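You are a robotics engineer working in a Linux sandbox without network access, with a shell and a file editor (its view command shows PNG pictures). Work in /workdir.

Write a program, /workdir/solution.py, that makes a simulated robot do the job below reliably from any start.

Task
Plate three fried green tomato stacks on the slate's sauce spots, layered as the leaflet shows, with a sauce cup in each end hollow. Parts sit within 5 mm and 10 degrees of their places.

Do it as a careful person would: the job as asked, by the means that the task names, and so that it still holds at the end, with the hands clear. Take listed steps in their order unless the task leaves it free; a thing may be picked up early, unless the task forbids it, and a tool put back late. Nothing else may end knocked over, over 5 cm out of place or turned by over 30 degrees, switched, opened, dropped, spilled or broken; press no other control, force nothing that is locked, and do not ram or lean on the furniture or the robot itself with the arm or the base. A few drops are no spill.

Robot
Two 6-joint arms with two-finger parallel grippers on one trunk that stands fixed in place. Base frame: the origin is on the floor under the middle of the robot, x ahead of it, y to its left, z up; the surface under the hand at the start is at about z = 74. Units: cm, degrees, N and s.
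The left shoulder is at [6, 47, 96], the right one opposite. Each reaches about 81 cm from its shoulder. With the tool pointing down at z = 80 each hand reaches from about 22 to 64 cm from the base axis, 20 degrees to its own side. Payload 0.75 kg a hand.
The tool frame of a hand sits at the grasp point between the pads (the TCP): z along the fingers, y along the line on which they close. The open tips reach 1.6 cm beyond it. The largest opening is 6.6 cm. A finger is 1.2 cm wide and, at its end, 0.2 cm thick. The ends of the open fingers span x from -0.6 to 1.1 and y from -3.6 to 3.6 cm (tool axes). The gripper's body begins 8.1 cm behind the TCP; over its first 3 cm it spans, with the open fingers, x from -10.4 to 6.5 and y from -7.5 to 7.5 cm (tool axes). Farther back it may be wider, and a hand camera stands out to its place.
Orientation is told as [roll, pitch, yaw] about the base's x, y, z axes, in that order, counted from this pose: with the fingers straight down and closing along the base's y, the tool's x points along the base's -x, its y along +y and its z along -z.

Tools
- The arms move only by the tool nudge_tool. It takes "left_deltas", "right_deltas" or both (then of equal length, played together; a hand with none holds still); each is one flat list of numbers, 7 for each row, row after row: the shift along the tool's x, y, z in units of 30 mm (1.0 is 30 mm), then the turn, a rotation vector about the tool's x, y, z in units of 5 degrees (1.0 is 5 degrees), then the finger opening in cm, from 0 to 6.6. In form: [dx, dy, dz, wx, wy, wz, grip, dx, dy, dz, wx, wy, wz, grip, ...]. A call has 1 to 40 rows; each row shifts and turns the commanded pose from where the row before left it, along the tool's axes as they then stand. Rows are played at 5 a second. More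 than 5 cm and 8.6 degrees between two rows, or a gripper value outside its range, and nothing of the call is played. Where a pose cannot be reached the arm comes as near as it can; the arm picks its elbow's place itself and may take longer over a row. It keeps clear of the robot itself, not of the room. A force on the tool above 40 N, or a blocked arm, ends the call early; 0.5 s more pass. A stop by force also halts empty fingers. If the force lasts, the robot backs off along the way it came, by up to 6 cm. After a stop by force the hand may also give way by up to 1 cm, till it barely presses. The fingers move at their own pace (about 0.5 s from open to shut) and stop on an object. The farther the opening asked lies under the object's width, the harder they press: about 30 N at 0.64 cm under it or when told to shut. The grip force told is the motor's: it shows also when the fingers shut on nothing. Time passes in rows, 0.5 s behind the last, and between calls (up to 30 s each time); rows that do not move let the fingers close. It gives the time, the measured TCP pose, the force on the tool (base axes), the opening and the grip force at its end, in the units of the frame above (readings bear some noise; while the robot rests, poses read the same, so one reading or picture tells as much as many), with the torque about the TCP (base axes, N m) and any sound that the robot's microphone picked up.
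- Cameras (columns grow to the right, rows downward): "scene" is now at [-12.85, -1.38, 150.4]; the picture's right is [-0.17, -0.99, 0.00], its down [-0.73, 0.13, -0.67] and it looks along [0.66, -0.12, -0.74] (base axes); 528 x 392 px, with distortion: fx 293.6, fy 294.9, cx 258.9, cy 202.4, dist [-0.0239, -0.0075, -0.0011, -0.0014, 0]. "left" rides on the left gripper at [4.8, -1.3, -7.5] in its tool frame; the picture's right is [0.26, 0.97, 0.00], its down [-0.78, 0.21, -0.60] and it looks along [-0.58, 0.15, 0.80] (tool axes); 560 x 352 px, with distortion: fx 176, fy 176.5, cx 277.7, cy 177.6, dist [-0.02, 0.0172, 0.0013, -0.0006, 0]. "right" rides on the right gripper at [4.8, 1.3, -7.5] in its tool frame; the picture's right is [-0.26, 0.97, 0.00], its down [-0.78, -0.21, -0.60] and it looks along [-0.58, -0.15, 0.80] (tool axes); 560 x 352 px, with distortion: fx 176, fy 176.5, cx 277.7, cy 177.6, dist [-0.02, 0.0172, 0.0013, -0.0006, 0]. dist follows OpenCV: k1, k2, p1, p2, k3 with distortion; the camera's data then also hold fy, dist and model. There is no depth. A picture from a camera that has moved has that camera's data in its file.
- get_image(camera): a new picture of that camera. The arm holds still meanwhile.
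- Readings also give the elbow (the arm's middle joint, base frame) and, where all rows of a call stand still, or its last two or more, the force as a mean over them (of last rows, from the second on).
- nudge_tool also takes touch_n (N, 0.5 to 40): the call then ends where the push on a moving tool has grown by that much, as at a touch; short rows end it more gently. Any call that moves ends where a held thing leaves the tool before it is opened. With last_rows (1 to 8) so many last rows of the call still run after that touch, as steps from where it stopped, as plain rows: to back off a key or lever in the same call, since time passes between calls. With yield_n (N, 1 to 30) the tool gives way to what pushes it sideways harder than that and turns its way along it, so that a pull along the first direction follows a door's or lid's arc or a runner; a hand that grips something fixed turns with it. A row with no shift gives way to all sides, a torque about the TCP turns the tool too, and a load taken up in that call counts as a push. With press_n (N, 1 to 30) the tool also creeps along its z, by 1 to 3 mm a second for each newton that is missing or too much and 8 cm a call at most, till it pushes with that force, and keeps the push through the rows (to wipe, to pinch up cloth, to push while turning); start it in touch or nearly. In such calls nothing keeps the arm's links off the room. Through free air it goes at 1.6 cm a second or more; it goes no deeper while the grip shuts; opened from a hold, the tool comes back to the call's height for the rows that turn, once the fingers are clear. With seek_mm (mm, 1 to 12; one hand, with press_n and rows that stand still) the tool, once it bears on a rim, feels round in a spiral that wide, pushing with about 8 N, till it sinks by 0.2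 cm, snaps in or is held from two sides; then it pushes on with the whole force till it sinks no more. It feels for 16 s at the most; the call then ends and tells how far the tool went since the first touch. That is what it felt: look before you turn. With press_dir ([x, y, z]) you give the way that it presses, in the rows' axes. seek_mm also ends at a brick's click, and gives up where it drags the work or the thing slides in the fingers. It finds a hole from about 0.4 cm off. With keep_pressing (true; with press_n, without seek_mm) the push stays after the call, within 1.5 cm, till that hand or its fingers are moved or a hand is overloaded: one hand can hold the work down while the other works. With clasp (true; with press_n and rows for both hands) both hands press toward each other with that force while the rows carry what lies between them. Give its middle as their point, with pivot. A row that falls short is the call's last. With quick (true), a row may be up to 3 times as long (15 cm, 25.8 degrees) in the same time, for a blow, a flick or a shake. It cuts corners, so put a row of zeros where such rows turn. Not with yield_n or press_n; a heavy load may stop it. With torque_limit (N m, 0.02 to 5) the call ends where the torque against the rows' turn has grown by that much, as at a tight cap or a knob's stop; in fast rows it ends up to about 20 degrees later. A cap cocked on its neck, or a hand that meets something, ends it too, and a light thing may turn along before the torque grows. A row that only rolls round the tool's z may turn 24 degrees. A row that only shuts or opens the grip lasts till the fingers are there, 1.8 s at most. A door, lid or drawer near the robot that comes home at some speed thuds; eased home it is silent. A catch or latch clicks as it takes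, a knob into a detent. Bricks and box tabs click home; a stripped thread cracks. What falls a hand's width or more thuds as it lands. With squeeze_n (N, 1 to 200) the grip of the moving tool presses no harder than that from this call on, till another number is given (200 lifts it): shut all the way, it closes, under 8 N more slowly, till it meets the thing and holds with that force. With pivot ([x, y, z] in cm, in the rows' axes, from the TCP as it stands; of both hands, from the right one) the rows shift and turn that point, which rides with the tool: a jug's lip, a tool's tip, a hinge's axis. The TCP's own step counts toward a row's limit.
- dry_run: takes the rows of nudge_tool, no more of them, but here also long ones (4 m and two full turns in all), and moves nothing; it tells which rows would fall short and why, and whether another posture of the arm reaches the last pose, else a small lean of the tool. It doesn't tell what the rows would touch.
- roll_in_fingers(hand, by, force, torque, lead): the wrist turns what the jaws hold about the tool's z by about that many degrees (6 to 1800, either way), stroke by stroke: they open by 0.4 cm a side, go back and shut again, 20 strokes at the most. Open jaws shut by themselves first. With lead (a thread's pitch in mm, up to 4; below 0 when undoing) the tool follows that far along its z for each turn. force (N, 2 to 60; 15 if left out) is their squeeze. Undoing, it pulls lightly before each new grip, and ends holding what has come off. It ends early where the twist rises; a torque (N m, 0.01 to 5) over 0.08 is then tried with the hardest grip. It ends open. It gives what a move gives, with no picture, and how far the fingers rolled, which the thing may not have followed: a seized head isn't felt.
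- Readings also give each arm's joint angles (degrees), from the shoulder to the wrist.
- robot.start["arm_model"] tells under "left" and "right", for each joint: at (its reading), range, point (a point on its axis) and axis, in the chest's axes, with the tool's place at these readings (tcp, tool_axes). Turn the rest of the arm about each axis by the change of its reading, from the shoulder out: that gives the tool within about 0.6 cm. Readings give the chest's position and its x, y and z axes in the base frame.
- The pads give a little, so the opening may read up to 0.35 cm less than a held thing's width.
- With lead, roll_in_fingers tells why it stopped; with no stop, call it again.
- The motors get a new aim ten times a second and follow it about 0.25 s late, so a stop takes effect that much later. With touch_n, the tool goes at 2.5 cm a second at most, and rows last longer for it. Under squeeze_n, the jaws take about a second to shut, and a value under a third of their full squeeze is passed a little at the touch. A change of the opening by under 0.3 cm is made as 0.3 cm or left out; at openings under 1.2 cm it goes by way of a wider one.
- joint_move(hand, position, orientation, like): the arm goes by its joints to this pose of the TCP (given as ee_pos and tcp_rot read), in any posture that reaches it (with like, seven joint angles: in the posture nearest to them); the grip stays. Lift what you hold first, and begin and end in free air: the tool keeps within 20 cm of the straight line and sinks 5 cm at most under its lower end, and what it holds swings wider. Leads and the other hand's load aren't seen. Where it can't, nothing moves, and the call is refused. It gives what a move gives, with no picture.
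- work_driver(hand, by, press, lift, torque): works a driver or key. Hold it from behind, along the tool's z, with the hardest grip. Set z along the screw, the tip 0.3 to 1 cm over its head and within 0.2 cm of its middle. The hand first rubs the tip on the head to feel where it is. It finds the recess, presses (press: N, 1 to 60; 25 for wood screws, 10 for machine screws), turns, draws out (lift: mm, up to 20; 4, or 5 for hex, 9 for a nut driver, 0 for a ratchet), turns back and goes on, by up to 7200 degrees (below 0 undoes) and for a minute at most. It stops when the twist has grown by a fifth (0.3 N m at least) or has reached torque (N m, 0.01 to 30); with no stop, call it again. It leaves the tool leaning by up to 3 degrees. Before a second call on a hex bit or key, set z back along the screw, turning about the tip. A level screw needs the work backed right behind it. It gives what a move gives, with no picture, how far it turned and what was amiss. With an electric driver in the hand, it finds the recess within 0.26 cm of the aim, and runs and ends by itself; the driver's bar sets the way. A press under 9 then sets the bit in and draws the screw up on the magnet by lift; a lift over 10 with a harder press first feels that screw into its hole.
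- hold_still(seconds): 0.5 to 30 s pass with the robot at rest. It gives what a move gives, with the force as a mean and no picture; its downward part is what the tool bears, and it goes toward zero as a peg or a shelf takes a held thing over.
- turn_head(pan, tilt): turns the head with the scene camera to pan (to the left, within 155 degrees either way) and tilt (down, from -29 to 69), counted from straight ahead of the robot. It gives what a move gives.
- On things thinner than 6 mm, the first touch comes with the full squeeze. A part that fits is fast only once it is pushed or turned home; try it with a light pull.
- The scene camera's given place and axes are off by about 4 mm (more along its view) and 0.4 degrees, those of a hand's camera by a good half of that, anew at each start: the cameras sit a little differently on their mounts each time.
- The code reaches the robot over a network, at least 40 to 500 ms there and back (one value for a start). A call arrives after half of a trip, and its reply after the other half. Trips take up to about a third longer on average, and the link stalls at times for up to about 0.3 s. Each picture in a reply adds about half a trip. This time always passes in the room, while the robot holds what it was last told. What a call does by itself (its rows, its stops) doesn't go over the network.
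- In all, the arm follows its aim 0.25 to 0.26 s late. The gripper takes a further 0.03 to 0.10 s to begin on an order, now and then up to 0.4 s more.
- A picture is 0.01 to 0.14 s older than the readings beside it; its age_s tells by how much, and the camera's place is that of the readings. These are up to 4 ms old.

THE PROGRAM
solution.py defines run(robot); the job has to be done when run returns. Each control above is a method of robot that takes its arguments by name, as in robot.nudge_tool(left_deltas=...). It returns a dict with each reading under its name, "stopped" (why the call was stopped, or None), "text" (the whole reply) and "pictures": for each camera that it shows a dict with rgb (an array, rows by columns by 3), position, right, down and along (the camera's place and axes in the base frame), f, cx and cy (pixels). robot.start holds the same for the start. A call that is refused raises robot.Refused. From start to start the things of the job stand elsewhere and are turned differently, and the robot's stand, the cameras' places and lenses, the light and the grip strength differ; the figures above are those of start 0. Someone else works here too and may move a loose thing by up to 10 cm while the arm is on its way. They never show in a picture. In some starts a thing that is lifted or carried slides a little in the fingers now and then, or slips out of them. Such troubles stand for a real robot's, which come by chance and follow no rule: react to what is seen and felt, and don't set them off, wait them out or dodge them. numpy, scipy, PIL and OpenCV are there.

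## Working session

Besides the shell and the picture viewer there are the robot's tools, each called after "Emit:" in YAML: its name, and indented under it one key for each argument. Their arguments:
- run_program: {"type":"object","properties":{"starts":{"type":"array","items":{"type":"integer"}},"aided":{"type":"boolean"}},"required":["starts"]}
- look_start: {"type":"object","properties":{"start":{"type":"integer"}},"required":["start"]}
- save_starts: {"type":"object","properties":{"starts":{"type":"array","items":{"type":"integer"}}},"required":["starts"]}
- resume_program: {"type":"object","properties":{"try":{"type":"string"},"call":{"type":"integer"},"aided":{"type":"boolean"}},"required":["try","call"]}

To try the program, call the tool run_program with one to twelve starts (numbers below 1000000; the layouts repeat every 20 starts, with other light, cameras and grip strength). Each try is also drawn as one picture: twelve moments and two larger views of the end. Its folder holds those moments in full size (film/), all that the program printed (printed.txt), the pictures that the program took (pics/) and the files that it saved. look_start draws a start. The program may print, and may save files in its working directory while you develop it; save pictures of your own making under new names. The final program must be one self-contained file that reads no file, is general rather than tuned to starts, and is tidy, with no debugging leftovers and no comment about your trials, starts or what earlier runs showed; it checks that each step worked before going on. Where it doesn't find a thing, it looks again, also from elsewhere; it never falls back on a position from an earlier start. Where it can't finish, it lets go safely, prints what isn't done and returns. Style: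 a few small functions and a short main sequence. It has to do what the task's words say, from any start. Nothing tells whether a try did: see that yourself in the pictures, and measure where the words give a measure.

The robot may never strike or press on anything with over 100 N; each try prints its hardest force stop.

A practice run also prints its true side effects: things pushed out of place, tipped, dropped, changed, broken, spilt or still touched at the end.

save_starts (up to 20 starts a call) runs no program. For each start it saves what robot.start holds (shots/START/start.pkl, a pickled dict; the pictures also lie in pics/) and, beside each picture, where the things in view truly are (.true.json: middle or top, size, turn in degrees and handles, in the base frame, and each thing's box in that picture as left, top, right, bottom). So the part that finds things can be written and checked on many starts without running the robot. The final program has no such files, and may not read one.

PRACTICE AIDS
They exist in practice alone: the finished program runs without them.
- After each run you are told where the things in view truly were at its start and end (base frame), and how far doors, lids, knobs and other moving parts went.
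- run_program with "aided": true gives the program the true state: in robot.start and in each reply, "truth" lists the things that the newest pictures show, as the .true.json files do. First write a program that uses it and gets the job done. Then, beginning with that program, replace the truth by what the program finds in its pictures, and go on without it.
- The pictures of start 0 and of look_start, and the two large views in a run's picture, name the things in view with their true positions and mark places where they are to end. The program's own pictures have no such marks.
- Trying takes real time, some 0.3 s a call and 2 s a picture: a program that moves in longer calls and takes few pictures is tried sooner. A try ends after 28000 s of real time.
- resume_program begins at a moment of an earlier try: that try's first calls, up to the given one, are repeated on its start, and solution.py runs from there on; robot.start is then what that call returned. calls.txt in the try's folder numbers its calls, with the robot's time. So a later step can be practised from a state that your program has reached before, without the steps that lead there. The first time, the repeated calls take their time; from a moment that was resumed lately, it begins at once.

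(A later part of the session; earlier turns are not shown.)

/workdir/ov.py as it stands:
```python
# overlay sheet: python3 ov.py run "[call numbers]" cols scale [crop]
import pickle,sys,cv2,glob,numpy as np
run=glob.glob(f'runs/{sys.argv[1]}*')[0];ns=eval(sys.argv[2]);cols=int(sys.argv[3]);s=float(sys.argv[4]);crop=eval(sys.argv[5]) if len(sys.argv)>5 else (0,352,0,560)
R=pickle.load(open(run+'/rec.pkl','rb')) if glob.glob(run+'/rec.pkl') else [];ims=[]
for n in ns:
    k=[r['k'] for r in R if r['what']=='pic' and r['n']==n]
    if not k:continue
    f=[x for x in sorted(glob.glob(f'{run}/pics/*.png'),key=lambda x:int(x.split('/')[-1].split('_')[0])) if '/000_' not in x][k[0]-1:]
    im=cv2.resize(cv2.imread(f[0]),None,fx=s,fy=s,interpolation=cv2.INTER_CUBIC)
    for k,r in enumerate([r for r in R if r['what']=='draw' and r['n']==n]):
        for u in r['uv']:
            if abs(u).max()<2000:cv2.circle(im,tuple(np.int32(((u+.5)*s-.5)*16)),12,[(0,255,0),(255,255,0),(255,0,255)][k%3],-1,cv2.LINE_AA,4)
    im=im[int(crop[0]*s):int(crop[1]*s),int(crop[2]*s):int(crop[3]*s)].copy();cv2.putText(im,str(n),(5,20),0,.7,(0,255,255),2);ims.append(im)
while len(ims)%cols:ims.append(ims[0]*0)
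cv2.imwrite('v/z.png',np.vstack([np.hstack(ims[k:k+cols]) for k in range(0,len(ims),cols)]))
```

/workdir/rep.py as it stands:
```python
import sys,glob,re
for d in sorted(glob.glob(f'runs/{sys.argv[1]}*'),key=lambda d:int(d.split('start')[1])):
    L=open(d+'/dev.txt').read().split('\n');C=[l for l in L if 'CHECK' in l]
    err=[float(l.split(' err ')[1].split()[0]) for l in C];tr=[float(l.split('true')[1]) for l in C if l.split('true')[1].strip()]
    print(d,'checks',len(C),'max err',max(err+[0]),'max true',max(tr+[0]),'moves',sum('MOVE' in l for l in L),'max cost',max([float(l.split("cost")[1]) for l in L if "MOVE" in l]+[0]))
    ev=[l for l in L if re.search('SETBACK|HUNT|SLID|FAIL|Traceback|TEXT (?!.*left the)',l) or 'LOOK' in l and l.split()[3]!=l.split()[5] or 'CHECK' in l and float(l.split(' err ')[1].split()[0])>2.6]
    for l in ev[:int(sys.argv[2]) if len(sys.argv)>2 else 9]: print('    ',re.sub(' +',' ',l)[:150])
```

Emit:
run_program:
  starts: [122,123,134,135,136,137,138,139,140,141,142,143]

```text
start 122: the program ran to its end; ended at 999 s after 497 calls; force stops 0; side effects: none; picture: runs/042_start122/film.png
truly, at the start (base frame, cm): slate platter middle [37.8, 15.0, 74.8], turned 81.0 degrees; fried green tomato middle [50.0, 54.0, 75.1], turned -90.0 degrees; mozzarella round middle [49.0, -13.3, 74.9], turned -43.0 degrees; red tomato slice middle [40.0, -19.5, 74.9], turned 4.0 degrees; fried green tomato middle [50.0, 45.0, 75.1], turned 51.0 degrees; pickle chip middle [51.9, -32.2, 74.5], turned 129.0 degrees; fried green tomato middle [43.4, 54.0, 75.1], turned 145.0 degrees; ham round middle [40.0, -13.3, 74.9], turned -168.0 degrees; pimento cheese round middle [49.0, -19.5, 74.9], turned -121.0 degrees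; fried green tomato middle [43.4, 45.0, 75.1], turned -74.0 degrees; yellow cherry tomato half middle [42.1, -34.4, 74.9], turned -153.0 degrees; fried green tomato middle [36.8, 54.0, 75.1], turned 20.0 degrees; mozzarella round middle [31.0, -25.7, 74.9], turned 67.0 degrees; red tomato slice middle [31.0, -13.3, 74.9], turned 114.0 degrees; fried green tomato middle [36.8, 45.0, 75.1], turned 161.0 degrees; pickle chip middle [31.0, -19.5, 74.9], turned -152.0 degrees
truly, at the end (base frame, cm): slate platter middle [37.8, 15.0, 74.8], turned 81.0 degrees; fried green tomato middle [37.8, 14.9, 79.9], turned -150.0 degrees; mozzarella round middle [39.3, 24.3, 77.5], turned 17.0 degrees; red tomato slice middle [36.2, 5.7, 78.6], turned -21.0 degrees; fried green tomato middle [39.3, 24.4, 79.9], turned 2.0 degrees; pickle chip middle [39.3, 24.4, 81.1], turned 48.0 degrees; fried green tomato middle [39.4, 24.4, 76.3], turned 142.0 degrees; ham round middle [37.8, 15.0, 77.5], turned -162.0 degrees; fried green tomato middle [36.2, 5.7, 76.3], turned -169.0 degrees; yellow cherry tomato half middle [37.6, 14.9, 81.4], turned -137.0 degrees; fried green tomato middle [36.2, 5.6, 79.9], turned 5.0 degrees; red tomato slice middle [39.3, 24.4, 78.6], turned 94.0 degrees; fried green tomato middle [37.8, 15.0, 76.3], turned 56.0 degrees; pickle chip middle [36.2, 5.7, 81.1], turned -71.0 degrees; pink sauce cup middle [35.0, -2.5, 76.8], turned -10.0 degrees; white sauce cup middle [40.7, 32.6, 76.8], turned -71.0 degrees
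Done.

start 123: the program ran to its end; ended at 854 s after 506 calls; force stops 0; side effects: none; picture: runs/042_start123/film.png
truly, at the start (base frame, cm): slate platter middle [42.1, 10.2, 74.8], turned -79.0 degrees; fried green tomato middle [55.0, 49.0, 75.1], turned -90.0 degrees; mozzarella round middle [54.0, -18.3, 74.9], turned -43.0 degrees; red tomato slice middle [45.0, -24.5, 74.9], turned 4.0 degrees; fried green tomato middle [55.0, 40.0, 75.1], turned 51.0 degrees; pickle chip middle [44.1, -31.0, 74.9], turned -115.0 degrees; fried green tomato middle [48.4, 49.0, 75.1], turned 145.0 degrees; ham round middle [45.0, -18.3, 74.9], turned -168.0 degrees; pimento cheese round middle [54.0, -24.5, 74.9], turned -121.0 degrees; fried green tomato middle [48.4, 40.0, 75.1], turned -74.0 degrees; yellow cherry tomato half middle [54.0, -41.8, 74.9], turned -25.0 degrees; fried green tomato middle [41.8, 49.0, 75.1], turned 20.0 degrees; mozzarella round middle [36.0, -30.7, 74.9], turned 67.0 degrees; red tomato slice middle [36.0, -18.3, 74.9], turned 114.0 degrees; fried green tomato middle [41.8, 40.0, 75.1], turned 161.0 degrees; pickle chip middle [36.0, -24.5, 74.9], turned -152.0 degrees
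truly, at the end (base frame, cm): slate platter middle [42.1, 10.2, 74.8], turned -79.0 degrees; fried green tomato middle [44.0, 0.9, 79.9], turned -170.0 degrees; mozzarella round middle [43.9, 0.8, 77.5], turned -53.0 degrees; red tomato slice middle [40.2, 19.5, 78.6], turned -25.0 degrees; fried green tomato middle [40.3, 19.5, 79.9], turned 41.0 degrees; pickle chip middle [44.0, 0.9, 81.1], turned -152.0 degrees; fried green tomato middle [44.0, 0.8, 76.3], turned 54.0 degrees; ham round middle [42.1, 10.1, 77.5], turned 161.0 degrees; pimento cheese round middle [42.2, 10.1, 78.6], turned -47.0 degrees; fried green tomato middle [40.2, 19.5, 76.3], turned -155.0 degrees; yellow cherry tomato half middle [41.8, 9.9, 81.4], turned 74.0 degrees; fried green tomato middle [42.2, 10.1, 76.3], turned 20.0 degrees; mozzarella round middle [40.2, 19.6, 77.5], turned -13.0 degrees; red tomato slice middle [44.1, 0.9, 78.6], turned 92.0 degrees; fried green tomato middle [42.2, 10.1, 79.9], turned 53.0 degrees; pickle chip middle [40.3, 19.5, 81.1], turned -37.0 degrees
Setback: the fried tomato is not where it was expected
Done.

start 134: the program ran to its end; ended at 959 s after 548 calls; force stops 0; side effects: none; picture: runs/042_start134/film.png
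truly, at the start (base frame, cm): slate platter middle [48.1, 0.4, 74.8], turned -85.0 degrees; fried green tomato middle [55.0, 39.0, 75.1], turned -90.0 degrees; mozzarella round middle [54.3, -29.0, 74.9], turned -41.0 degrees; red tomato slice middle [45.5, -35.5, 74.9], turned 6.0 degrees; fried green tomato middle [55.0, 30.0, 75.1], turned 51.0 degrees; pickle chip middle [54.2, -53.7, 74.5], turned -108.0 degrees; fried green tomato middle [48.4, 39.0, 75.1], turned 145.0 degrees; ham round middle [45.3, -29.3, 74.9], turned -166.0 degrees; pimento cheese round middle [54.5, -35.2, 74.9], turned -119.0 degrees; fried green tomato middle [48.4, 30.0, 75.1], turned -74.0 degrees; yellow cherry tomato half middle [51.1, -58.9, 74.9], turned 100.0 degrees; fried green tomato middle [41.8, 39.0, 75.1], turned 20.0 degrees; mozzarella round middle [36.7, -42.0, 74.9], turned 69.0 degrees; red tomato slice middle [36.3, -29.6, 74.9], turned 116.0 degrees; fried green tomato middle [41.8, 30.0, 75.1], turned 161.0 degrees; pickle chip middle [36.5, -35.8, 74.9], turned -150.0 degrees
truly, at the end (base frame, cm): slate platter middle [48.1, 0.4, 74.8], turned -85.0 degrees; fried green tomato middle [48.1, 0.5, 76.3], turned -165.0 degrees; mozzarella round middle [48.8, -9.2, 77.5], turned -57.0 degrees; red tomato slice middle [47.3, 9.9, 78.6], turned 62.0 degrees; fried green tomato middle [48.3, 0.3, 79.9], turned 28.0 degrees; pickle chip middle [47.3, 9.8, 81.1], turned -51.0 degrees; fried green tomato middle [49.0, -9.0, 76.3], turned 77.0 degrees; ham round middle [48.0, 0.4, 77.5], turned 153.0 degrees; pimento cheese round middle [47.9, 0.5, 78.6], turned -45.0 degrees; fried green tomato middle [48.9, -9.0, 79.9], turned -98.0 degrees; yellow cherry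 tomato half middle [47.9, 0.3, 81.4], turned -124.0 degrees; fried green tomato middle [47.2, 9.9, 76.3], turned 9.0 degrees; mozzarella round middle [47.2, 10.0, 77.5], turned -160.0 degrees; red tomato slice middle [49.0, -9.1, 78.6], turned 109.0 degrees; fried green tomato middle [47.3, 9.9, 79.9], turned 151.0 degrees; pickle chip middle [49.0, -9.1, 81.1], turned 129.0 degrees
Setback: the fried tomato is not where it was expected
Setback: the right arm was stopped: stopped in row 12 (right hand): the held thing left the tool; the commanded pose is now the measured one
Setback: the fried tomato is not in the fingers
Done.

start 135: the program ran to its end; ended at 889 s after 500 calls; force stops 0; side effects: none; picture: runs/042_start135/film.png
truly, at the start (base frame, cm): slate platter middle [45.9, 0.0, 74.8], turned -87.0 degrees; fried green tomato middle [53.0, 39.7, 75.1], turned -91.0 degrees; mozzarella round middle [49.0, -28.3, 74.9], turned -43.0 degrees; red tomato slice middle [40.0, -34.5, 74.9], turned 4.0 degrees; fried green tomato middle [52.8, 30.7, 75.1], turned 50.0 degrees; pickle chip middle [45.6, -49.3, 74.5], turned 51.0 degrees; fried green tomato middle [46.4, 39.8, 75.1], turned 144.0 degrees; ham round middle [40.0, -28.3, 74.9], turned -168.0 degrees; pimento cheese round middle [49.0, -34.5, 74.9], turned -121.0 degrees; fried green tomato middle [46.2, 30.8, 75.1], turned -75.0 degrees; yellow cherry tomato half middle [43.7, -56.6, 74.9], turned -91.0 degrees; fried green tomato middle [39.8, 40.0, 75.1], turned 19.0 degrees; mozzarella round middle [31.0, -40.7, 74.9], turned 67.0 degrees; red tomato slice middle [31.0, -28.3, 74.9], turned 114.0 degrees; fried green tomato middle [39.6, 31.0, 75.1], turned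 160.0 degrees; pickle chip middle [31.0, -34.5, 74.9], turned -152.0 degrees
truly, at the end (base frame, cm): slate platter middle [45.9, 0.0, 74.8], turned -87.0 degrees; fried green tomato middle [45.5, 9.4, 79.9], turned -141.0 degrees; mozzarella round middle [46.3, -9.6, 77.5], turned -49.0 degrees; red tomato slice middle [45.5, 9.5, 78.6], turned 59.0 degrees; fried green tomato middle [45.9, 0.0, 76.3], turned -19.0 degrees; pickle chip middle [45.5, 9.4, 81.1], turned -168.0 degrees; fried green tomato middle [46.4, -9.4, 76.3], turned 120.0 degrees; ham round middle [45.9, 0.0, 77.5], turned 157.0 degrees; pimento cheese round middle [45.9, 0.0, 78.6], turned -52.0 degrees; fried green tomato middle [45.9, -0.1, 79.9], turned -50.0 degrees; yellow cherry tomato half middle [45.9, -0.1, 81.4], turned 36.0 degrees; fried green tomato middle [45.5, 9.4, 76.3], turned 9.0 degrees; mozzarella round middle [45.5, 9.5, 77.5], turned 39.0 degrees; red tomato slice middle [46.5, -9.5, 78.6], turned 103.0 degrees; fried green tomato middle [46.4, -9.5, 79.9], turned 130.0 degrees; pickle chip middle [46.4, -9.4, 81.1], turned -122.0 degrees
Done.

start 136: the program ran to its end; ended at 934 s after 537 calls; force stops 0; side effects: none; picture: runs/042_start136/film.png
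truly, at the start (base frame, cm): slate platter middle [44.9, 4.5, 74.8], turned -86.0 degrees; fried green tomato middle [52.0, 44.0, 75.1], turned -97.0 degrees; mozzarella round middle [49.0, -23.3, 74.9], turned -43.0 degrees; red tomato slice middle [40.0, -29.5, 74.9], turned 4.0 degrees; fried green tomato middle [50.9, 35.1, 75.1], turned 44.0 degrees; pickle chip middle [51.4, -51.4, 74.5], turned -171.0 degrees; fried green tomato middle [45.4, 44.9, 75.1], turned 138.0 degrees; ham round middle [40.0, -23.3, 74.9], turned -168.0 degrees; pimento cheese round middle [49.0, -29.5, 74.9], turned -121.0 degrees; fried green tomato middle [44.3, 35.9, 75.1], turned -81.0 degrees; yellow cherry tomato half middle [46.1, -46.4, 74.9], turned 21.0 degrees; fried green tomato middle [38.9, 45.7, 75.1], turned 13.0 degrees; mozzarella round middle [31.0, -35.7, 74.9], turned 67.0 degrees; red tomato slice middle [31.0, -23.3, 74.9], turned 114.0 degrees; fried green tomato middle [37.8, 36.7, 75.1], turned 154.0 degrees; pickle chip middle [31.0, -29.5, 74.9], turned -152.0 degrees
truly, at the end (base frame, cm): slate platter middle [44.9, 4.5, 74.8], turned -86.0 degrees; fried green tomato middle [45.6, -4.9, 79.9], turned -113.0 degrees; red tomato slice middle [44.4, 13.8, 78.6], turned 70.0 degrees; fried green tomato middle [45.5, -4.9, 76.3], turned -37.0 degrees; pickle chip middle [44.3, 13.9, 81.1], turned -12.0 degrees; fried green tomato middle [45.0, 4.4, 76.3], turned 58.0 degrees; ham round middle [44.9, 4.5, 77.5], turned 161.0 degrees; pimento cheese round middle [44.9, 4.5, 78.6], turned -36.0 degrees; fried green tomato middle [44.3, 13.9, 76.3], turned -167.0 degrees; yellow cherry tomato half middle [44.7, 4.4, 81.4], turned 15.0 degrees; fried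 green tomato middle [44.4, 13.8, 79.9], turned 7.0 degrees; mozzarella round middle [44.3, 13.9, 77.5], turned 53.0 degrees; red tomato slice middle [45.5, -5.1, 78.6], turned -16.0 degrees; fried green tomato middle [44.9, 4.5, 79.9], turned -175.0 degrees; pickle chip middle [45.4, -5.1, 81.1], turned 118.0 degrees; pink sauce cup middle [43.6, 22.3, 76.8], turned -153.0 degrees
Setback: the right arm was stopped: stopped in row 13 (right hand): the held thing left the tool; the commanded pose is now the measured one
Done.

start 137: the program ran to its end; ended at 927 s after 507 calls; force stops 0; side effects: none; picture: runs/042_start137/film.png
truly, at the start (base frame, cm): slate platter middle [44.5, 0.1, 74.8], turned -90.0 degrees; fried green tomato middle [53.0, 39.2, 75.1], turned -90.0 degrees; mozzarella round middle [55.5, -27.3, 74.9], turned -43.0 degrees; red tomato slice middle [46.5, -33.5, 74.9], turned 4.0 degrees; fried green tomato middle [53.1, 30.2, 75.1], turned 51.0 degrees; pickle chip middle [42.4, -51.9, 74.5], turned 143.0 degrees; fried green tomato middle [46.4, 39.2, 75.1], turned 145.0 degrees; ham round middle [46.5, -27.3, 74.9], turned -168.0 degrees; pimento cheese round middle [55.5, -33.5, 74.9], turned -121.0 degrees; fried green tomato middle [46.5, 30.2, 75.1], turned -74.0 degrees; yellow cherry tomato half middle [55.9, -49.7, 74.9], turned 120.0 degrees; fried green tomato middle [39.8, 39.2, 75.1], turned 20.0 degrees; mozzarella round middle [37.5, -39.7, 74.9], turned 67.0 degrees; red tomato slice middle [37.5, -27.3, 74.9], turned 114.0 degrees; fried green tomato middle [39.9, 30.2, 75.1], turned 161.0 degrees; pickle chip middle [37.5, -33.5, 74.9], turned -152.0 degrees
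truly, at the end (base frame, cm): slate platter middle [44.5, 0.1, 74.8], turned -90.0 degrees; fried green tomato middle [44.7, 0.1, 79.9], turned -159.0 degrees; red tomato slice middle [44.7, 9.6, 78.6], turned -1.0 degrees; fried green tomato middle [44.5, -9.5, 79.9], turned -29.0 degrees; pickle chip middle [44.5, 9.6, 81.1], turned -78.0 degrees; fried green tomato middle [44.4, -9.3, 76.3], turned 50.0 degrees; ham round middle [44.4, 0.1, 77.5], turned 158.0 degrees; pimento cheese round middle [44.6, 0.1, 78.6], turned -81.0 degrees; fried green tomato middle [44.5, 0.2, 76.3], turned -145.0 degrees; yellow cherry tomato half middle [44.5, 0.1, 81.4], turned 175.0 degrees; fried green tomato middle [44.7, 9.6, 79.9], turned 7.0 degrees; mozzarella round middle [44.6, 9.6, 77.5], turned -8.0 degrees; red tomato slice middle [44.4, -9.3, 78.6], turned 137.0 degrees; fried green tomato middle [44.5, 9.6, 76.3], turned 147.0 degrees; pickle chip middle [44.4, -9.4, 81.1], turned -112.0 degrees; pink sauce cup middle [44.7, 17.8, 76.8], turned -130.0 degrees
Setback: the fried tomato is not where it was expected
Done.

start 138: the program ran to its end; ended at 876 s after 479 calls; force stops 0; side effects: none; picture: runs/042_start138/film.png
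truly, at the start (base frame, cm): slate platter middle [34.2, 15.3, 74.8], turned -98.0 degrees; fried green tomato middle [50.0, 54.0, 75.1], turned -90.0 degrees; mozzarella round middle [49.0, -13.3, 74.9], turned -43.0 degrees; red tomato slice middle [40.0, -19.5, 74.9], turned 4.0 degrees; fried green tomato middle [50.0, 45.0, 75.1], turned 51.0 degrees; pickle chip middle [47.4, -35.2, 74.5], turned 104.0 degrees; fried green tomato middle [43.4, 54.0, 75.1], turned 145.0 degrees; ham round middle [40.0, -13.3, 74.9], turned -168.0 degrees; pimento cheese round middle [49.0, -19.5, 74.9], turned -121.0 degrees; fried green tomato middle [43.4, 45.0, 75.1], turned -74.0 degrees; yellow cherry tomato half middle [39.9, -35.0, 74.9], turned -113.0 degrees; fried green tomato middle [36.8, 54.0, 75.1], turned 20.0 degrees; mozzarella round middle [31.0, -25.7, 74.9], turned 67.0 degrees; red tomato slice middle [31.0, -13.3, 74.9], turned 114.0 degrees; fried green tomato middle [36.8, 45.0, 75.1], turned 161.0 degrees; pickle chip middle [31.0, -19.5, 74.9], turned -152.0 degrees
truly, at the end (base frame, cm): slate platter middle [34.2, 15.3, 74.8], turned -98.0 degrees; fried green tomato middle [34.4, 15.2, 79.9], turned -125.0 degrees; mozzarella round middle [32.7, 5.9, 77.5], turned -38.0 degrees; red tomato slice middle [32.9, 5.9, 78.6], turned 74.0 degrees; fried green tomato middle [35.7, 24.7, 79.9], turned 34.0 degrees; pickle chip middle [35.4, 24.7, 81.1], turned 125.0 degrees; fried green tomato middle [34.2, 15.3, 76.3], turned 129.0 degrees; ham round middle [34.1, 15.3, 77.5], turned -122.0 degrees; pimento cheese round middle [34.3, 15.2, 78.6], turned -1.0 degrees; fried green tomato middle [32.9, 5.8, 76.3], turned -174.0 degrees; yellow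 cherry tomato half middle [34.2, 15.5, 81.4], turned -39.0 degrees; fried green tomato middle [35.6, 24.7, 76.3], turned 1.0 degrees; mozzarella round middle [35.5, 24.6, 77.5], turned 13.0 degrees; red tomato slice middle [35.5, 24.7, 78.6], turned -148.0 degrees; fried green tomato middle [32.9, 5.9, 79.9], turned 150.0 degrees; pickle chip middle [32.8, 6.0, 81.1], turned -72.0 degrees
Done.

start 139: the program ran to its end; ended at 922 s after 490 calls; force stops 0; side effects: none; picture: runs/042_start139/film.png
truly, at the start (base frame, cm): slate platter middle [45.6, 0.2, 74.8], turned 85.0 degrees; fried green tomato middle [55.2, 39.4, 75.1], turned -91.0 degrees; mozzarella round middle [53.3, -28.2, 74.9], turned -45.0 degrees; red tomato slice middle [44.2, -34.2, 74.9], turned 2.0 degrees; fried green tomato middle [55.0, 30.4, 75.1], turned 50.0 degrees; pickle chip middle [56.8, -54.5, 74.5], turned -138.0 degrees; fried green tomato middle [48.6, 39.5, 75.1], turned 144.0 degrees; ham round middle [44.4, -28.0, 74.9], turned -170.0 degrees; pimento cheese round middle [53.2, -34.4, 74.9], turned -123.0 degrees; fried green tomato middle [48.4, 30.5, 75.1], turned -75.0 degrees; yellow cherry tomato half middle [44.9, -49.2, 74.9], turned -76.0 degrees; fried green tomato middle [42.0, 39.7, 75.1], turned 19.0 degrees; mozzarella round middle [35.0, -40.1, 74.9], turned 65.0 degrees; red tomato slice middle [35.4, -27.7, 74.9], turned 112.0 degrees; fried green tomato middle [41.8, 30.7, 75.1], turned 160.0 degrees; pickle chip middle [35.2, -33.9, 74.9], turned -154.0 degrees
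truly, at the end (base frame, cm): slate platter middle [45.6, 0.2, 74.8], turned 85.0 degrees; fried green tomato middle [45.5, 0.2, 79.9], turned -155.0 degrees; red tomato slice middle [46.5, 9.7, 78.6], turned 17.0 degrees; fried green tomato middle [44.9, -9.2, 79.9], turned -30.0 degrees; pickle chip middle [46.4, 9.6, 81.1], turned -13.0 degrees; fried green tomato middle [45.6, 0.3, 76.3], turned 59.0 degrees; ham round middle [45.7, 0.1, 77.5], turned 160.0 degrees; pimento cheese round middle [45.6, 0.2, 78.6], turned -64.0 degrees; fried green tomato middle [44.8, -9.1, 76.3], turned -164.0 degrees; yellow cherry tomato half middle [45.5, 0.1, 81.4], turned -83.0 degrees; fried green tomato middle [46.4, 9.6, 76.3], turned 5.0 degrees; mozzarella round middle [46.4, 9.7, 77.5], turned -5.0 degrees; fried green tomato middle [46.3, 9.7, 79.9], turned 144.0 degrees; pickle chip middle [44.9, -9.3, 81.1], turned -114.0 degrees; pink sauce cup middle [44.1, -17.6, 76.8], turned -95.0 degrees; white sauce cup middle [47.0, 18.1, 76.8], turned -146.0 degrees
Done.

start 140: the program ran to its end; ended at 840 s after 426 calls; force stops 0; side effects: none; picture: runs/042_start140/film.png
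truly, at the start (base frame, cm): slate platter middle [36.6, -5.1, 74.8], turned 81.0 degrees; fried green tomato middle [49.7, 34.0, 75.1], turned -92.0 degrees; mozzarella round middle [49.0, -33.3, 74.9], turned -43.0 degrees; red tomato slice middle [40.0, -39.5, 74.9], turned 4.0 degrees; fried green tomato middle [49.4, 25.0, 75.1], turned 49.0 degrees; pickle chip middle [49.1, -58.5, 74.5], turned 12.0 degrees; fried green tomato middle [43.1, 34.2, 75.1], turned 143.0 degrees; ham round middle [40.0, -33.3, 74.9], turned -168.0 degrees; pimento cheese round middle [49.0, -39.5, 74.9], turned -121.0 degrees; fried green tomato middle [42.8, 25.3, 75.1], turned -76.0 degrees; yellow cherry tomato half middle [39.7, -56.3, 74.9], turned -63.0 degrees; fried green tomato middle [36.5, 34.5, 75.1], turned 18.0 degrees; mozzarella round middle [31.0, -45.7, 74.9], turned 67.0 degrees; red tomato slice middle [31.0, -33.3, 74.9], turned 114.0 degrees; fried green tomato middle [36.2, 25.5, 75.1], turned 159.0 degrees; pickle chip middle [31.0, -39.5, 74.9], turned -152.0 degrees
truly, at the end (base frame, cm): slate platter middle [36.6, -5.1, 74.8], turned 81.0 degrees; fried green tomato middle [35.1, -14.4, 76.3], turned 173.0 degrees; mozzarella round middle [35.1, -14.6, 77.5], turned -18.0 degrees; red tomato slice middle [38.1, 4.2, 78.6], turned -21.0 degrees; fried green tomato middle [36.5, -5.0, 76.3], turned 10.0 degrees; pickle chip middle [38.1, 4.3, 81.1], turned 132.0 degrees; fried green tomato middle [35.1, -14.5, 79.9], turned 164.0 degrees; ham round middle [36.6, -5.1, 77.5], turned 162.0 degrees; pimento cheese round middle [36.7, -5.1, 78.6], turned -49.0 degrees; fried green tomato middle [36.6, -5.1, 79.9], turned -175.0 degrees; yellow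 cherry tomato half middle [36.6, -5.1, 81.4], turned 7.0 degrees; fried green tomato middle [38.0, 4.4, 76.3], turned -5.0 degrees; mozzarella round middle [38.1, 4.1, 77.5], turned -78.0 degrees; red tomato slice middle [35.1, -14.5, 78.6], turned -142.0 degrees; fried green tomato middle [38.1, 4.2, 79.9], turned 140.0 degrees; pickle chip middle [35.0, -14.5, 81.1], turned -117.0 degrees
Setback: the pickle is not where it was expected
Done.

start 141: the program ran to its end; ended at 794 s after 461 calls; force stops 0; side effects: none; picture: runs/042_start141/film.png
truly, at the start (base frame, cm): slate platter middle [41.5, 4.5, 74.8], turned -91.0 degrees; fried green tomato middle [52.0, 43.1, 75.1], turned -90.0 degrees; mozzarella round middle [49.0, -23.3, 74.9], turned -43.0 degrees; red tomato slice middle [40.0, -29.5, 74.9], turned 4.0 degrees; fried green tomato middle [52.0, 34.1, 75.1], turned 51.0 degrees; pickle chip middle [50.2, -43.5, 74.5], turned 63.0 degrees; fried green tomato middle [45.4, 43.1, 75.1], turned 145.0 degrees; ham round middle [40.0, -23.3, 74.9], turned -168.0 degrees; pimento cheese round middle [49.0, -29.5, 74.9], turned -121.0 degrees; fried green tomato middle [45.4, 34.1, 75.1], turned -74.0 degrees; yellow cherry tomato half middle [40.9, -45.4, 74.9], turned -30.0 degrees; fried green tomato middle [38.8, 43.1, 75.1], turned 20.0 degrees; mozzarella round middle [31.0, -35.7, 74.9], turned 67.0 degrees; red tomato slice middle [31.0, -23.3, 74.9], turned 114.0 degrees; fried green tomato middle [38.8, 34.1, 75.1], turned 161.0 degrees; pickle chip middle [31.0, -29.5, 74.9], turned -152.0 degrees
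truly, at the end (base frame, cm): slate platter middle [41.5, 4.5, 74.8], turned -91.0 degrees; fried green tomato middle [41.2, -4.9, 79.9], turned -165.0 degrees; red tomato slice middle [41.7, 14.0, 78.6], turned -5.0 degrees; fried green tomato middle [41.7, 13.9, 79.9], turned 36.0 degrees; pickle chip middle [41.7, 14.1, 81.1], turned 124.0 degrees; fried green tomato middle [41.6, 14.1, 76.3], turned 130.0 degrees; ham round middle [41.4, 4.5, 77.5], turned 161.0 degrees; pimento cheese round middle [41.5, 4.5, 78.6], turned -41.0 degrees; fried green tomato middle [41.3, -4.9, 76.3], turned -169.0 degrees; yellow cherry tomato half middle [41.4, 4.4, 81.4], turned -49.0 degrees; fried green tomato middle [41.4, 4.6, 79.9], turned 6.0 degrees; mozzarella round middle [41.6, 14.0, 77.5], turned 16.0 degrees; red tomato slice middle [41.3, -5.1, 78.6], turned 103.0 degrees; fried green tomato middle [41.5, 4.7, 76.3], turned 62.0 degrees; pickle chip middle [41.4, -5.0, 81.1], turned -113.0 degrees; pink sauce cup middle [41.7, 22.5, 76.8], turned -135.0 degrees
Done.

start 142: the program ran to its end; ended at 882 s after 498 calls; force stops 0; side effects: none; picture: runs/042_start142/film.png
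truly, at the start (base frame, cm): slate platter middle [37.8, 15.0, 74.8], turned 81.0 degrees; fried green tomato middle [50.0, 54.0, 75.1], turned -90.0 degrees; mozzarella round middle [49.0, -13.3, 74.9], turned -43.0 degrees; red tomato slice middle [40.0, -19.5, 74.9], turned 4.0 degrees; fried green tomato middle [50.0, 45.0, 75.1], turned 51.0 degrees; pickle chip middle [51.9, -32.2, 74.5], turned 129.0 degrees; fried green tomato middle [43.4, 54.0, 75.1], turned 145.0 degrees; ham round middle [40.0, -13.3, 74.9], turned -168.0 degrees; pimento cheese round middle [49.0, -19.5, 74.9], turned -121.0 degrees; fried green tomato middle [43.4, 45.0, 75.1], turned -74.0 degrees; yellow cherry tomato half middle [42.1, -34.4, 74.9], turned -153.0 degrees; fried green tomato middle [36.8, 54.0, 75.1], turned 20.0 degrees; mozzarella round middle [31.0, -25.7, 74.9], turned 67.0 degrees; red tomato slice middle [31.0, -13.3, 74.9], turned 114.0 degrees; fried green tomato middle [36.8, 45.0, 75.1], turned 161.0 degrees; pickle chip middle [31.0, -19.5, 74.9], turned -152.0 degrees
truly, at the end (base frame, cm): slate platter middle [37.8, 15.0, 74.8], turned 81.0 degrees; fried green tomato middle [39.3, 24.4, 79.9], turned -115.0 degrees; mozzarella round middle [36.1, 5.5, 77.5], turned -38.0 degrees; red tomato slice middle [39.3, 24.3, 78.6], turned 129.0 degrees; fried green tomato middle [37.8, 14.9, 79.9], turned -29.0 degrees; pickle chip middle [39.3, 24.4, 81.1], turned -166.0 degrees; fried green tomato middle [36.3, 5.6, 76.3], turned 130.0 degrees; ham round middle [37.7, 15.0, 77.5], turned -152.0 degrees; pimento cheese round middle [37.9, 15.0, 78.6], turned -41.0 degrees; fried green tomato middle [39.4, 24.4, 76.3], turned -175.0 degrees; yellow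 cherry tomato half middle [37.7, 15.0, 81.4], turned -164.0 degrees; fried green tomato middle [37.8, 15.0, 76.3], turned 5.0 degrees; mozzarella round middle [39.4, 24.5, 77.5], turned 137.0 degrees; red tomato slice middle [36.2, 5.6, 78.6], turned 108.0 degrees; fried green tomato middle [36.3, 5.6, 79.9], turned 51.0 degrees; pickle chip middle [36.2, 5.6, 81.1], turned -72.0 degrees
Done.

start 143: the program ran to its end; ended at 877 s after 502 calls; force stops 0; side effects: none; picture: runs/042_start143/film.png
truly, at the start (base frame, cm): slate platter middle [42.1, 10.2, 74.8], turned -79.0 degrees; fried green tomato middle [55.0, 49.0, 75.1], turned -90.0 degrees; mozzarella round middle [54.0, -18.3, 74.9], turned -43.0 degrees; red tomato slice middle [45.0, -24.5, 74.9], turned 4.0 degrees; fried green tomato middle [55.0, 40.0, 75.1], turned 51.0 degrees; pickle chip middle [44.1, -31.0, 74.9], turned -115.0 degrees; fried green tomato middle [48.4, 49.0, 75.1], turned 145.0 degrees; ham round middle [45.0, -18.3, 74.9], turned -168.0 degrees; pimento cheese round middle [54.0, -24.5, 74.9], turned -121.0 degrees; fried green tomato middle [48.4, 40.0, 75.1], turned -74.0 degrees; yellow cherry tomato half middle [54.0, -41.8, 74.9], turned -25.0 degrees; fried green tomato middle [41.8, 49.0, 75.1], turned 20.0 degrees; mozzarella round middle [36.0, -30.7, 74.9], turned 67.0 degrees; red tomato slice middle [36.0, -18.3, 74.9], turned 114.0 degrees; fried green tomato middle [41.8, 40.0, 75.1], turned 161.0 degrees; pickle chip middle [36.0, -24.5, 74.9], turned -152.0 degrees
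truly, at the end (base frame, cm): slate platter middle [42.1, 10.2, 74.8], turned -79.0 degrees; fried green tomato middle [42.2, 10.1, 79.9], turned -135.0 degrees; red tomato slice middle [40.4, 19.5, 78.6], turned -30.0 degrees; fried green tomato middle [40.3, 19.5, 79.9], turned -8.0 degrees; pickle chip middle [43.8, 0.8, 81.1], turned -149.0 degrees; fried green tomato middle [44.0, 1.0, 76.3], turned 55.0 degrees; ham round middle [41.9, 10.2, 77.5], turned 167.0 degrees; pimento cheese round middle [42.0, 10.2, 78.6], turned -46.0 degrees; fried green tomato middle [40.3, 19.5, 76.3], turned -153.0 degrees; yellow cherry tomato half middle [42.1, 10.3, 81.4], turned -47.0 degrees; fried green tomato middle [42.2, 10.2, 76.3], turned 10.0 degrees; mozzarella round middle [40.3, 19.6, 77.5], turned 16.0 degrees; red tomato slice middle [43.9, 0.8, 78.6], turned 98.0 degrees; fried green tomato middle [43.9, 0.9, 79.9], turned 152.0 degrees; pickle chip middle [40.3, 19.6, 81.1], turned -52.0 degrees; pink sauce cup middle [38.5, 27.7, 76.8], turned -136.0 degrees
Setback: the cherry tomato half is not where it was expected
Done.
```

```bash
cd /workdir; python3 rep.py 042 8; grep -A26 "MOVE cherry.*-> 2" runs/042_start123/dev.txt | cut -c1-170
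```

```text
runs/042_start122 checks 17 max err 2.0 max true 0 moves 22 max cost 8.5
runs/042_start123 checks 18 max err 2.9 max true 0 moves 22 max cost 5.3
     [282 486] SETBACK the fried tomato is not where it was expected
     [282 486] part FAIL fried tomato [42.68 39.75 74.37] sup [0.] 
     [389 662] CHECK cherry 2 r lean 30 w 2.68 held [-0.3 0.2 1.4] end [ 2.9 -0. -0.5] err 2.9 true 
     [413 693] CHECK cherry 2 r lean 30 w 2.83 held [-0.8 0.1 1.3] end [-2.8 0.2 0. ] err 2.8 true 
runs/042_start134 checks 17 max err 1.9 max true 0 moves 26 max cost 5.9
     [32 77] SETBACK the fried tomato is not where it was expected
     [32 77] part FAIL fried tomato [33.32 -0.15 73.94] sup [0.06 0.06 0.06 0.06 0.02] 
     [46 104] SETBACK the right arm was stopped: stopped in row 12 (right hand): the held thing left the tool; the commanded pose is now the measured one
     [55 125] HUNT fried tomato [49.03 -9.14 77.68] -> (array([47.84, -8.99, 77.23]), 10)
     [65 145] SETBACK the fried tomato is not in the fingers
     [74 167] HUNT fried tomato [47.74 -8.94 79.23] -> (array([48.19, -8.9 , 76.58]), 0)
     [363 645] load SLID [-1. -0.3 -5. ] axis [0.9 0.2] w 5.34
     [365 646] load SLID [-2. -0.6 -4.3] axis [1.1 0. ] w 5.34
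runs/042_start135 checks 17 max err 2.2 max true 0 moves 23 max cost 4.6
runs/042_start136 checks 17 max err 2.2 max true 0 moves 22 max cost 4.0
     [169 299] SETBACK the right arm was stopped: stopped in row 13 (right hand): the held thing left the tool; the commanded pose is now the measured one
     [178 322] HUNT mozzarella [45.71 -4.99 79.27] -> (array([46. , -6.2 , 76.92]), 0)
     [366 637] load SLID [-1.2 -0.6 -4.1] axis [-2. -0.] w 5.18
     [368 639] load SLID [-1.8 -0.7 -3.1] axis [-0.9 0. ] w 5.18
     [371 642] load SLID [-0.8 -0.6 -3.8] axis [ 0.4 -0.1] w 5.18
runs/042_start137 checks 17 max err 1.9 max true 0 moves 22 max cost 7.9
     [41 89] SETBACK the fried tomato is not where it was expected
     [41 89] part FAIL fried tomato [47.17 30.58 74.37] sup [0.14 0.16 0.15 0.2 0.12] 
runs/042_start138 checks 17 max err 1.5 max true 0 moves 22 max cost 7.0
     [319 588] load SLID [-1.6 -0.4 -3.6] axis [ 1.3 -0. ] w 5.32
     [321 590] load SLID [-1.7 -0.4 -3.5] axis [1.4 0.1] w 5.32
     [324 594] load SLID [-1.9 -0.4 -3.2] axis [1.2 0.2] w 5.32
     [403 744] load SLID [-1.9 -0.2 3.5] axis [-1.2 0.1] w 2.74
runs/042_start139 checks 17 max err 2.1 max true 0 moves 21 max cost 7.1
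runs/042_start140 checks 17 max err 2.1 max true 0 moves 19 max cost 6.7
     [291 574] SETBACK the pickle is not where it was expected
     [291 574] part FAIL pickle [ 50.5 -58.87 74. ] sup [0.] 
runs/042_start141 checks 17 max err 2.0 max true 0 moves 21 max cost 4.6
runs/042_start142 checks 18 max err 3.6 max true 0 moves 23 max cost 9.4
     [411 740] CHECK cherry 2 l lean 29 w 2.69 held [-0.6 -0.6 0.9] end [ 3.5 -0.5 -1.1] err 3.6 true 
runs/042_start143 checks 17 max err 2.3 max true 0 moves 22 max cost 5.9
     [384 668] SETBACK the cherry tomato half is not where it was expected
     [384 668] part FAIL cherry tomato half [ 54.42 -41.49 74. ] sup [0.01] 
     [464 816] load SLID [ 3.1 -0.1 2. ] axis [-0.6 0.2] w 5.33
     [466 820] load SLID [ 3. -0.2 2. ] axis [-0.5 0.1] w 5.33
     [468 822] load SLID [ 3. -0.1 2.1] axis [-0.5 0.1] w 5.33
     [472 828] load SLID [ 3.4 -0.1 2.1] axis [-1.4 0.1] w 5.33
[367 627] MOVE cherry tomato half right [ 55.41 -43.08  74.  ] -> 2 [43.02  9.82 80.46] lean 30 yaws -45 55 cost 4.6
[369 632]    part cherry [ 55.57 -42.42  74.07] d_mm [1.6 6.6 0.7] tilt [ 0.1 -0. ] sup 1.0 
[371 634]    part cherry [ 55.56 -42.42  74.15] d_mm [-0.2  0.   0.8] tilt [-0.2  0.1] sup 1.0 
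[373 638]    grip 0 -> 2.68 moved [0.1 0.3 0.2]
[375 640]    part cherry [ 55.47 -42.35  77.19] d_mm [-0.3 -0.   0.1] tilt [-0.6  0.8] sup 0.87 
[375 640]    load  [ 0.  -0.3 -0. ] axis [-1.3  0.1] w 2.68
[377 648]    part cherry [43.21  9.9  82.41] d_mm [ 1.1  1.1 -1.8] tilt [-0.4 -0.4] sup 0.92 
[377 648]    load  [ 0.7 -0.1 -1.3] axis [-0.6 -0.1] w 2.68
[377 648]    slate d_mm [ 0.7  0.7  1.3  0.3 -0.1  0. ] errors [-0.9 -0.1 -0.6  4.7 -2.8  0.9  0.3 -1.3 -0. ] sup 1.0
[379 650]    part cherry [42.96  9.81 80.94] d_mm [ 0.4  0.5 -1. ] tilt [0.4 0.5] sup 0.95 
[379 650]    load  [ 0.2 -0.  -0.8] axis [-0.3 -0. ] w 2.68
[379 650]    slate d_mm [-0.3 -0.5 -0.3  0.2 -0.1  0. ] errors [-0.9 -0.1 -0.5  4.7 -3.1  0.9  0.2 -1.4 -0. ] sup 0.99
[380 652]    trim [-1.1 -0.9  0.2] -> [-0.2 -0.1  0.8] calls 1
[383 657]    trim [-0.2 -0.1  4.3] -> [ 0.  -0.   2.7] calls 3
[384 657]    part cherry [43.07  9.82 80.78] d_mm [ 0.7  0.8 -1.4] tilt [ 0.  -0.1] sup 0.97 
[384 657]    load  [ 0.4 -0.1 -1. ] axis [-0.3 -0. ] w 2.68
[384 657]    slate d_mm [-0.1  0.2 -0.1  0.1 -0.1  0. ] errors [-0.8 -0.  -0.5  4.6 -3.2  0.9  0.2 -1.4 -0. ] sup 1.0
[385 658]    trim [-0.  -0.3  2.4] -> [-0.4  0.1  0.2] calls 1
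[386 658]    part cherry [43.01  9.87 80.56] d_mm [ 0.8  1.  -1.2] tilt [0.3 0.2] sup 0.96 
[386 658]    load  [ 0.5 -0.  -0.8] axis [0.3 0. ] w 2.68
[386 658]    slate d_mm [ 0.3 -0.  -0.  -0.   0.   0. ] errors [-0.9 -0.  -0.5  4.7 -3.2  0.9  0.2 -1.4 -0. ] sup 1.0
[387 660]    grip 4.3 -> 4.28 moved [1.4 0.8 0.6]
[389 662]    slate d_mm [-0.   0.1  0.5 -0.3  0.2 -0.1] errors [-0.9 -0.1 -0.6  4.7 -2.7  0.9  0.3 -1.3  0. ] sup 0.99
[389 662]    part cherry [43.18 10.05 80.41] d_mm [ 1.6  2.2 -0.5] tilt [0.2 0.4] sup 0.79 
[389 662] CHECK cherry 2 r lean 30 w 2.68 held [-0.3  0.2  1.4] end [ 2.9 -0.  -0.5] err 2.9 true 
[391 664]    part cherry [43.22 10.14 80.23] d_mm [ 0.3  0.8 -1.7] tilt [0.2 0.4] sup 0.94 
[393 666]    part cherry [43.29 10.18 80.2 ] d_mm [ 0.6  0.3 -0.3] tilt [0.3 0.2] sup 0.85 
```

```bash
cd /workdir; grep -h "CHECK cherry" runs/03[78]*/dev.txt runs/04[12]*/dev.txt | sed 's/^\[[0-9 ]*\] CHECK cherry 2//; s/ true *$//' | sort -k3,3n | column -c 200
```

```text
bash: column: command not found
```

```bash
cd /workdir; python3 ov.py 042_start123 "[379,384,386,389,406,408,410,413]" 4 3 "(60,200,210,350)"; grep -A22 "389 662. CHECK" runs/042_start123/dev.txt | grep -v slate | cut -c1-130
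```

```text
[389 662] CHECK cherry 2 r lean 30 w 2.68 held [-0.3  0.2  1.4] end [ 2.9 -0.  -0.5] err 2.9 true 
[391 664]    part cherry [43.22 10.14 80.23] d_mm [ 0.3  0.8 -1.7] tilt [0.2 0.4] sup 0.94 
[393 666]    part cherry [43.29 10.18 80.2 ] d_mm [ 0.6  0.3 -0.3] tilt [0.3 0.2] sup 0.85 
[396 671]    trim [ 0.9 -1.9  3. ] -> [ 0.3 -0.4 -1.1] calls 3
[399 676]    trim [ 1.4 -0.5  2.9] -> [ 0.5  0.1 -0. ] calls 2
[400 678]    grip 0 -> 2.85 moved [-1.   0.7  1. ]
[402 680]    part cherry [43.1   9.96 83.07] d_mm [-0.8 -1.8 -0.5] tilt [-0.8 -1.6] sup 0.86 
[402 680]    load  [-1.1 -0.5 -0.9] axis [-1.4 -0. ] w 2.83
[404 682]    part cherry [42.93  9.36 82.5 ] d_mm [-0.9 -1.9 -0.4] tilt [-0.6 -0.9] sup 0.98 
[404 682]    load  [-1.2 -0.5 -0.8] axis [-1.3 -0. ] w 2.83
[406 685]    part cherry [42.85  9.65 81.61] d_mm [-1.3 -2.3 -0. ] tilt [0.2 0.3] sup 0.93 
[406 685]    load  [-1.5 -0.4 -0.6] axis [-1. -0.] w 2.83
[408 688]    trim [-1.4 -1.3  6.2] -> [-0.8 -0.6  0.6] calls 2
[409 690]    trim [-0.8 -0.6  4.1] -> [-0.8 -0.9  0.4] calls 1
[410 690]    part cherry [42.92  9.65 80.63] d_mm [-0.9 -2.  -0.3] tilt [-0.8 -0.3] sup 0.96 
[410 690]    load  [-1.3 -0.5 -0.8] axis [-1.1 -0. ] w 2.83
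[411 691]    grip 4.3 -> 4.33 moved [-0.4  0.5  0.3]
[413 693]    part cherry [42.85  9.6  80.46] d_mm [-1.8 -2.2  0. ] tilt [ 0.1 -0.2] sup 0.85 
[413 693] CHECK cherry 2 r lean 30 w 2.83 held [-0.8  0.1  1.3] end [-2.8  0.2  0. ] err 2.8 true 
```

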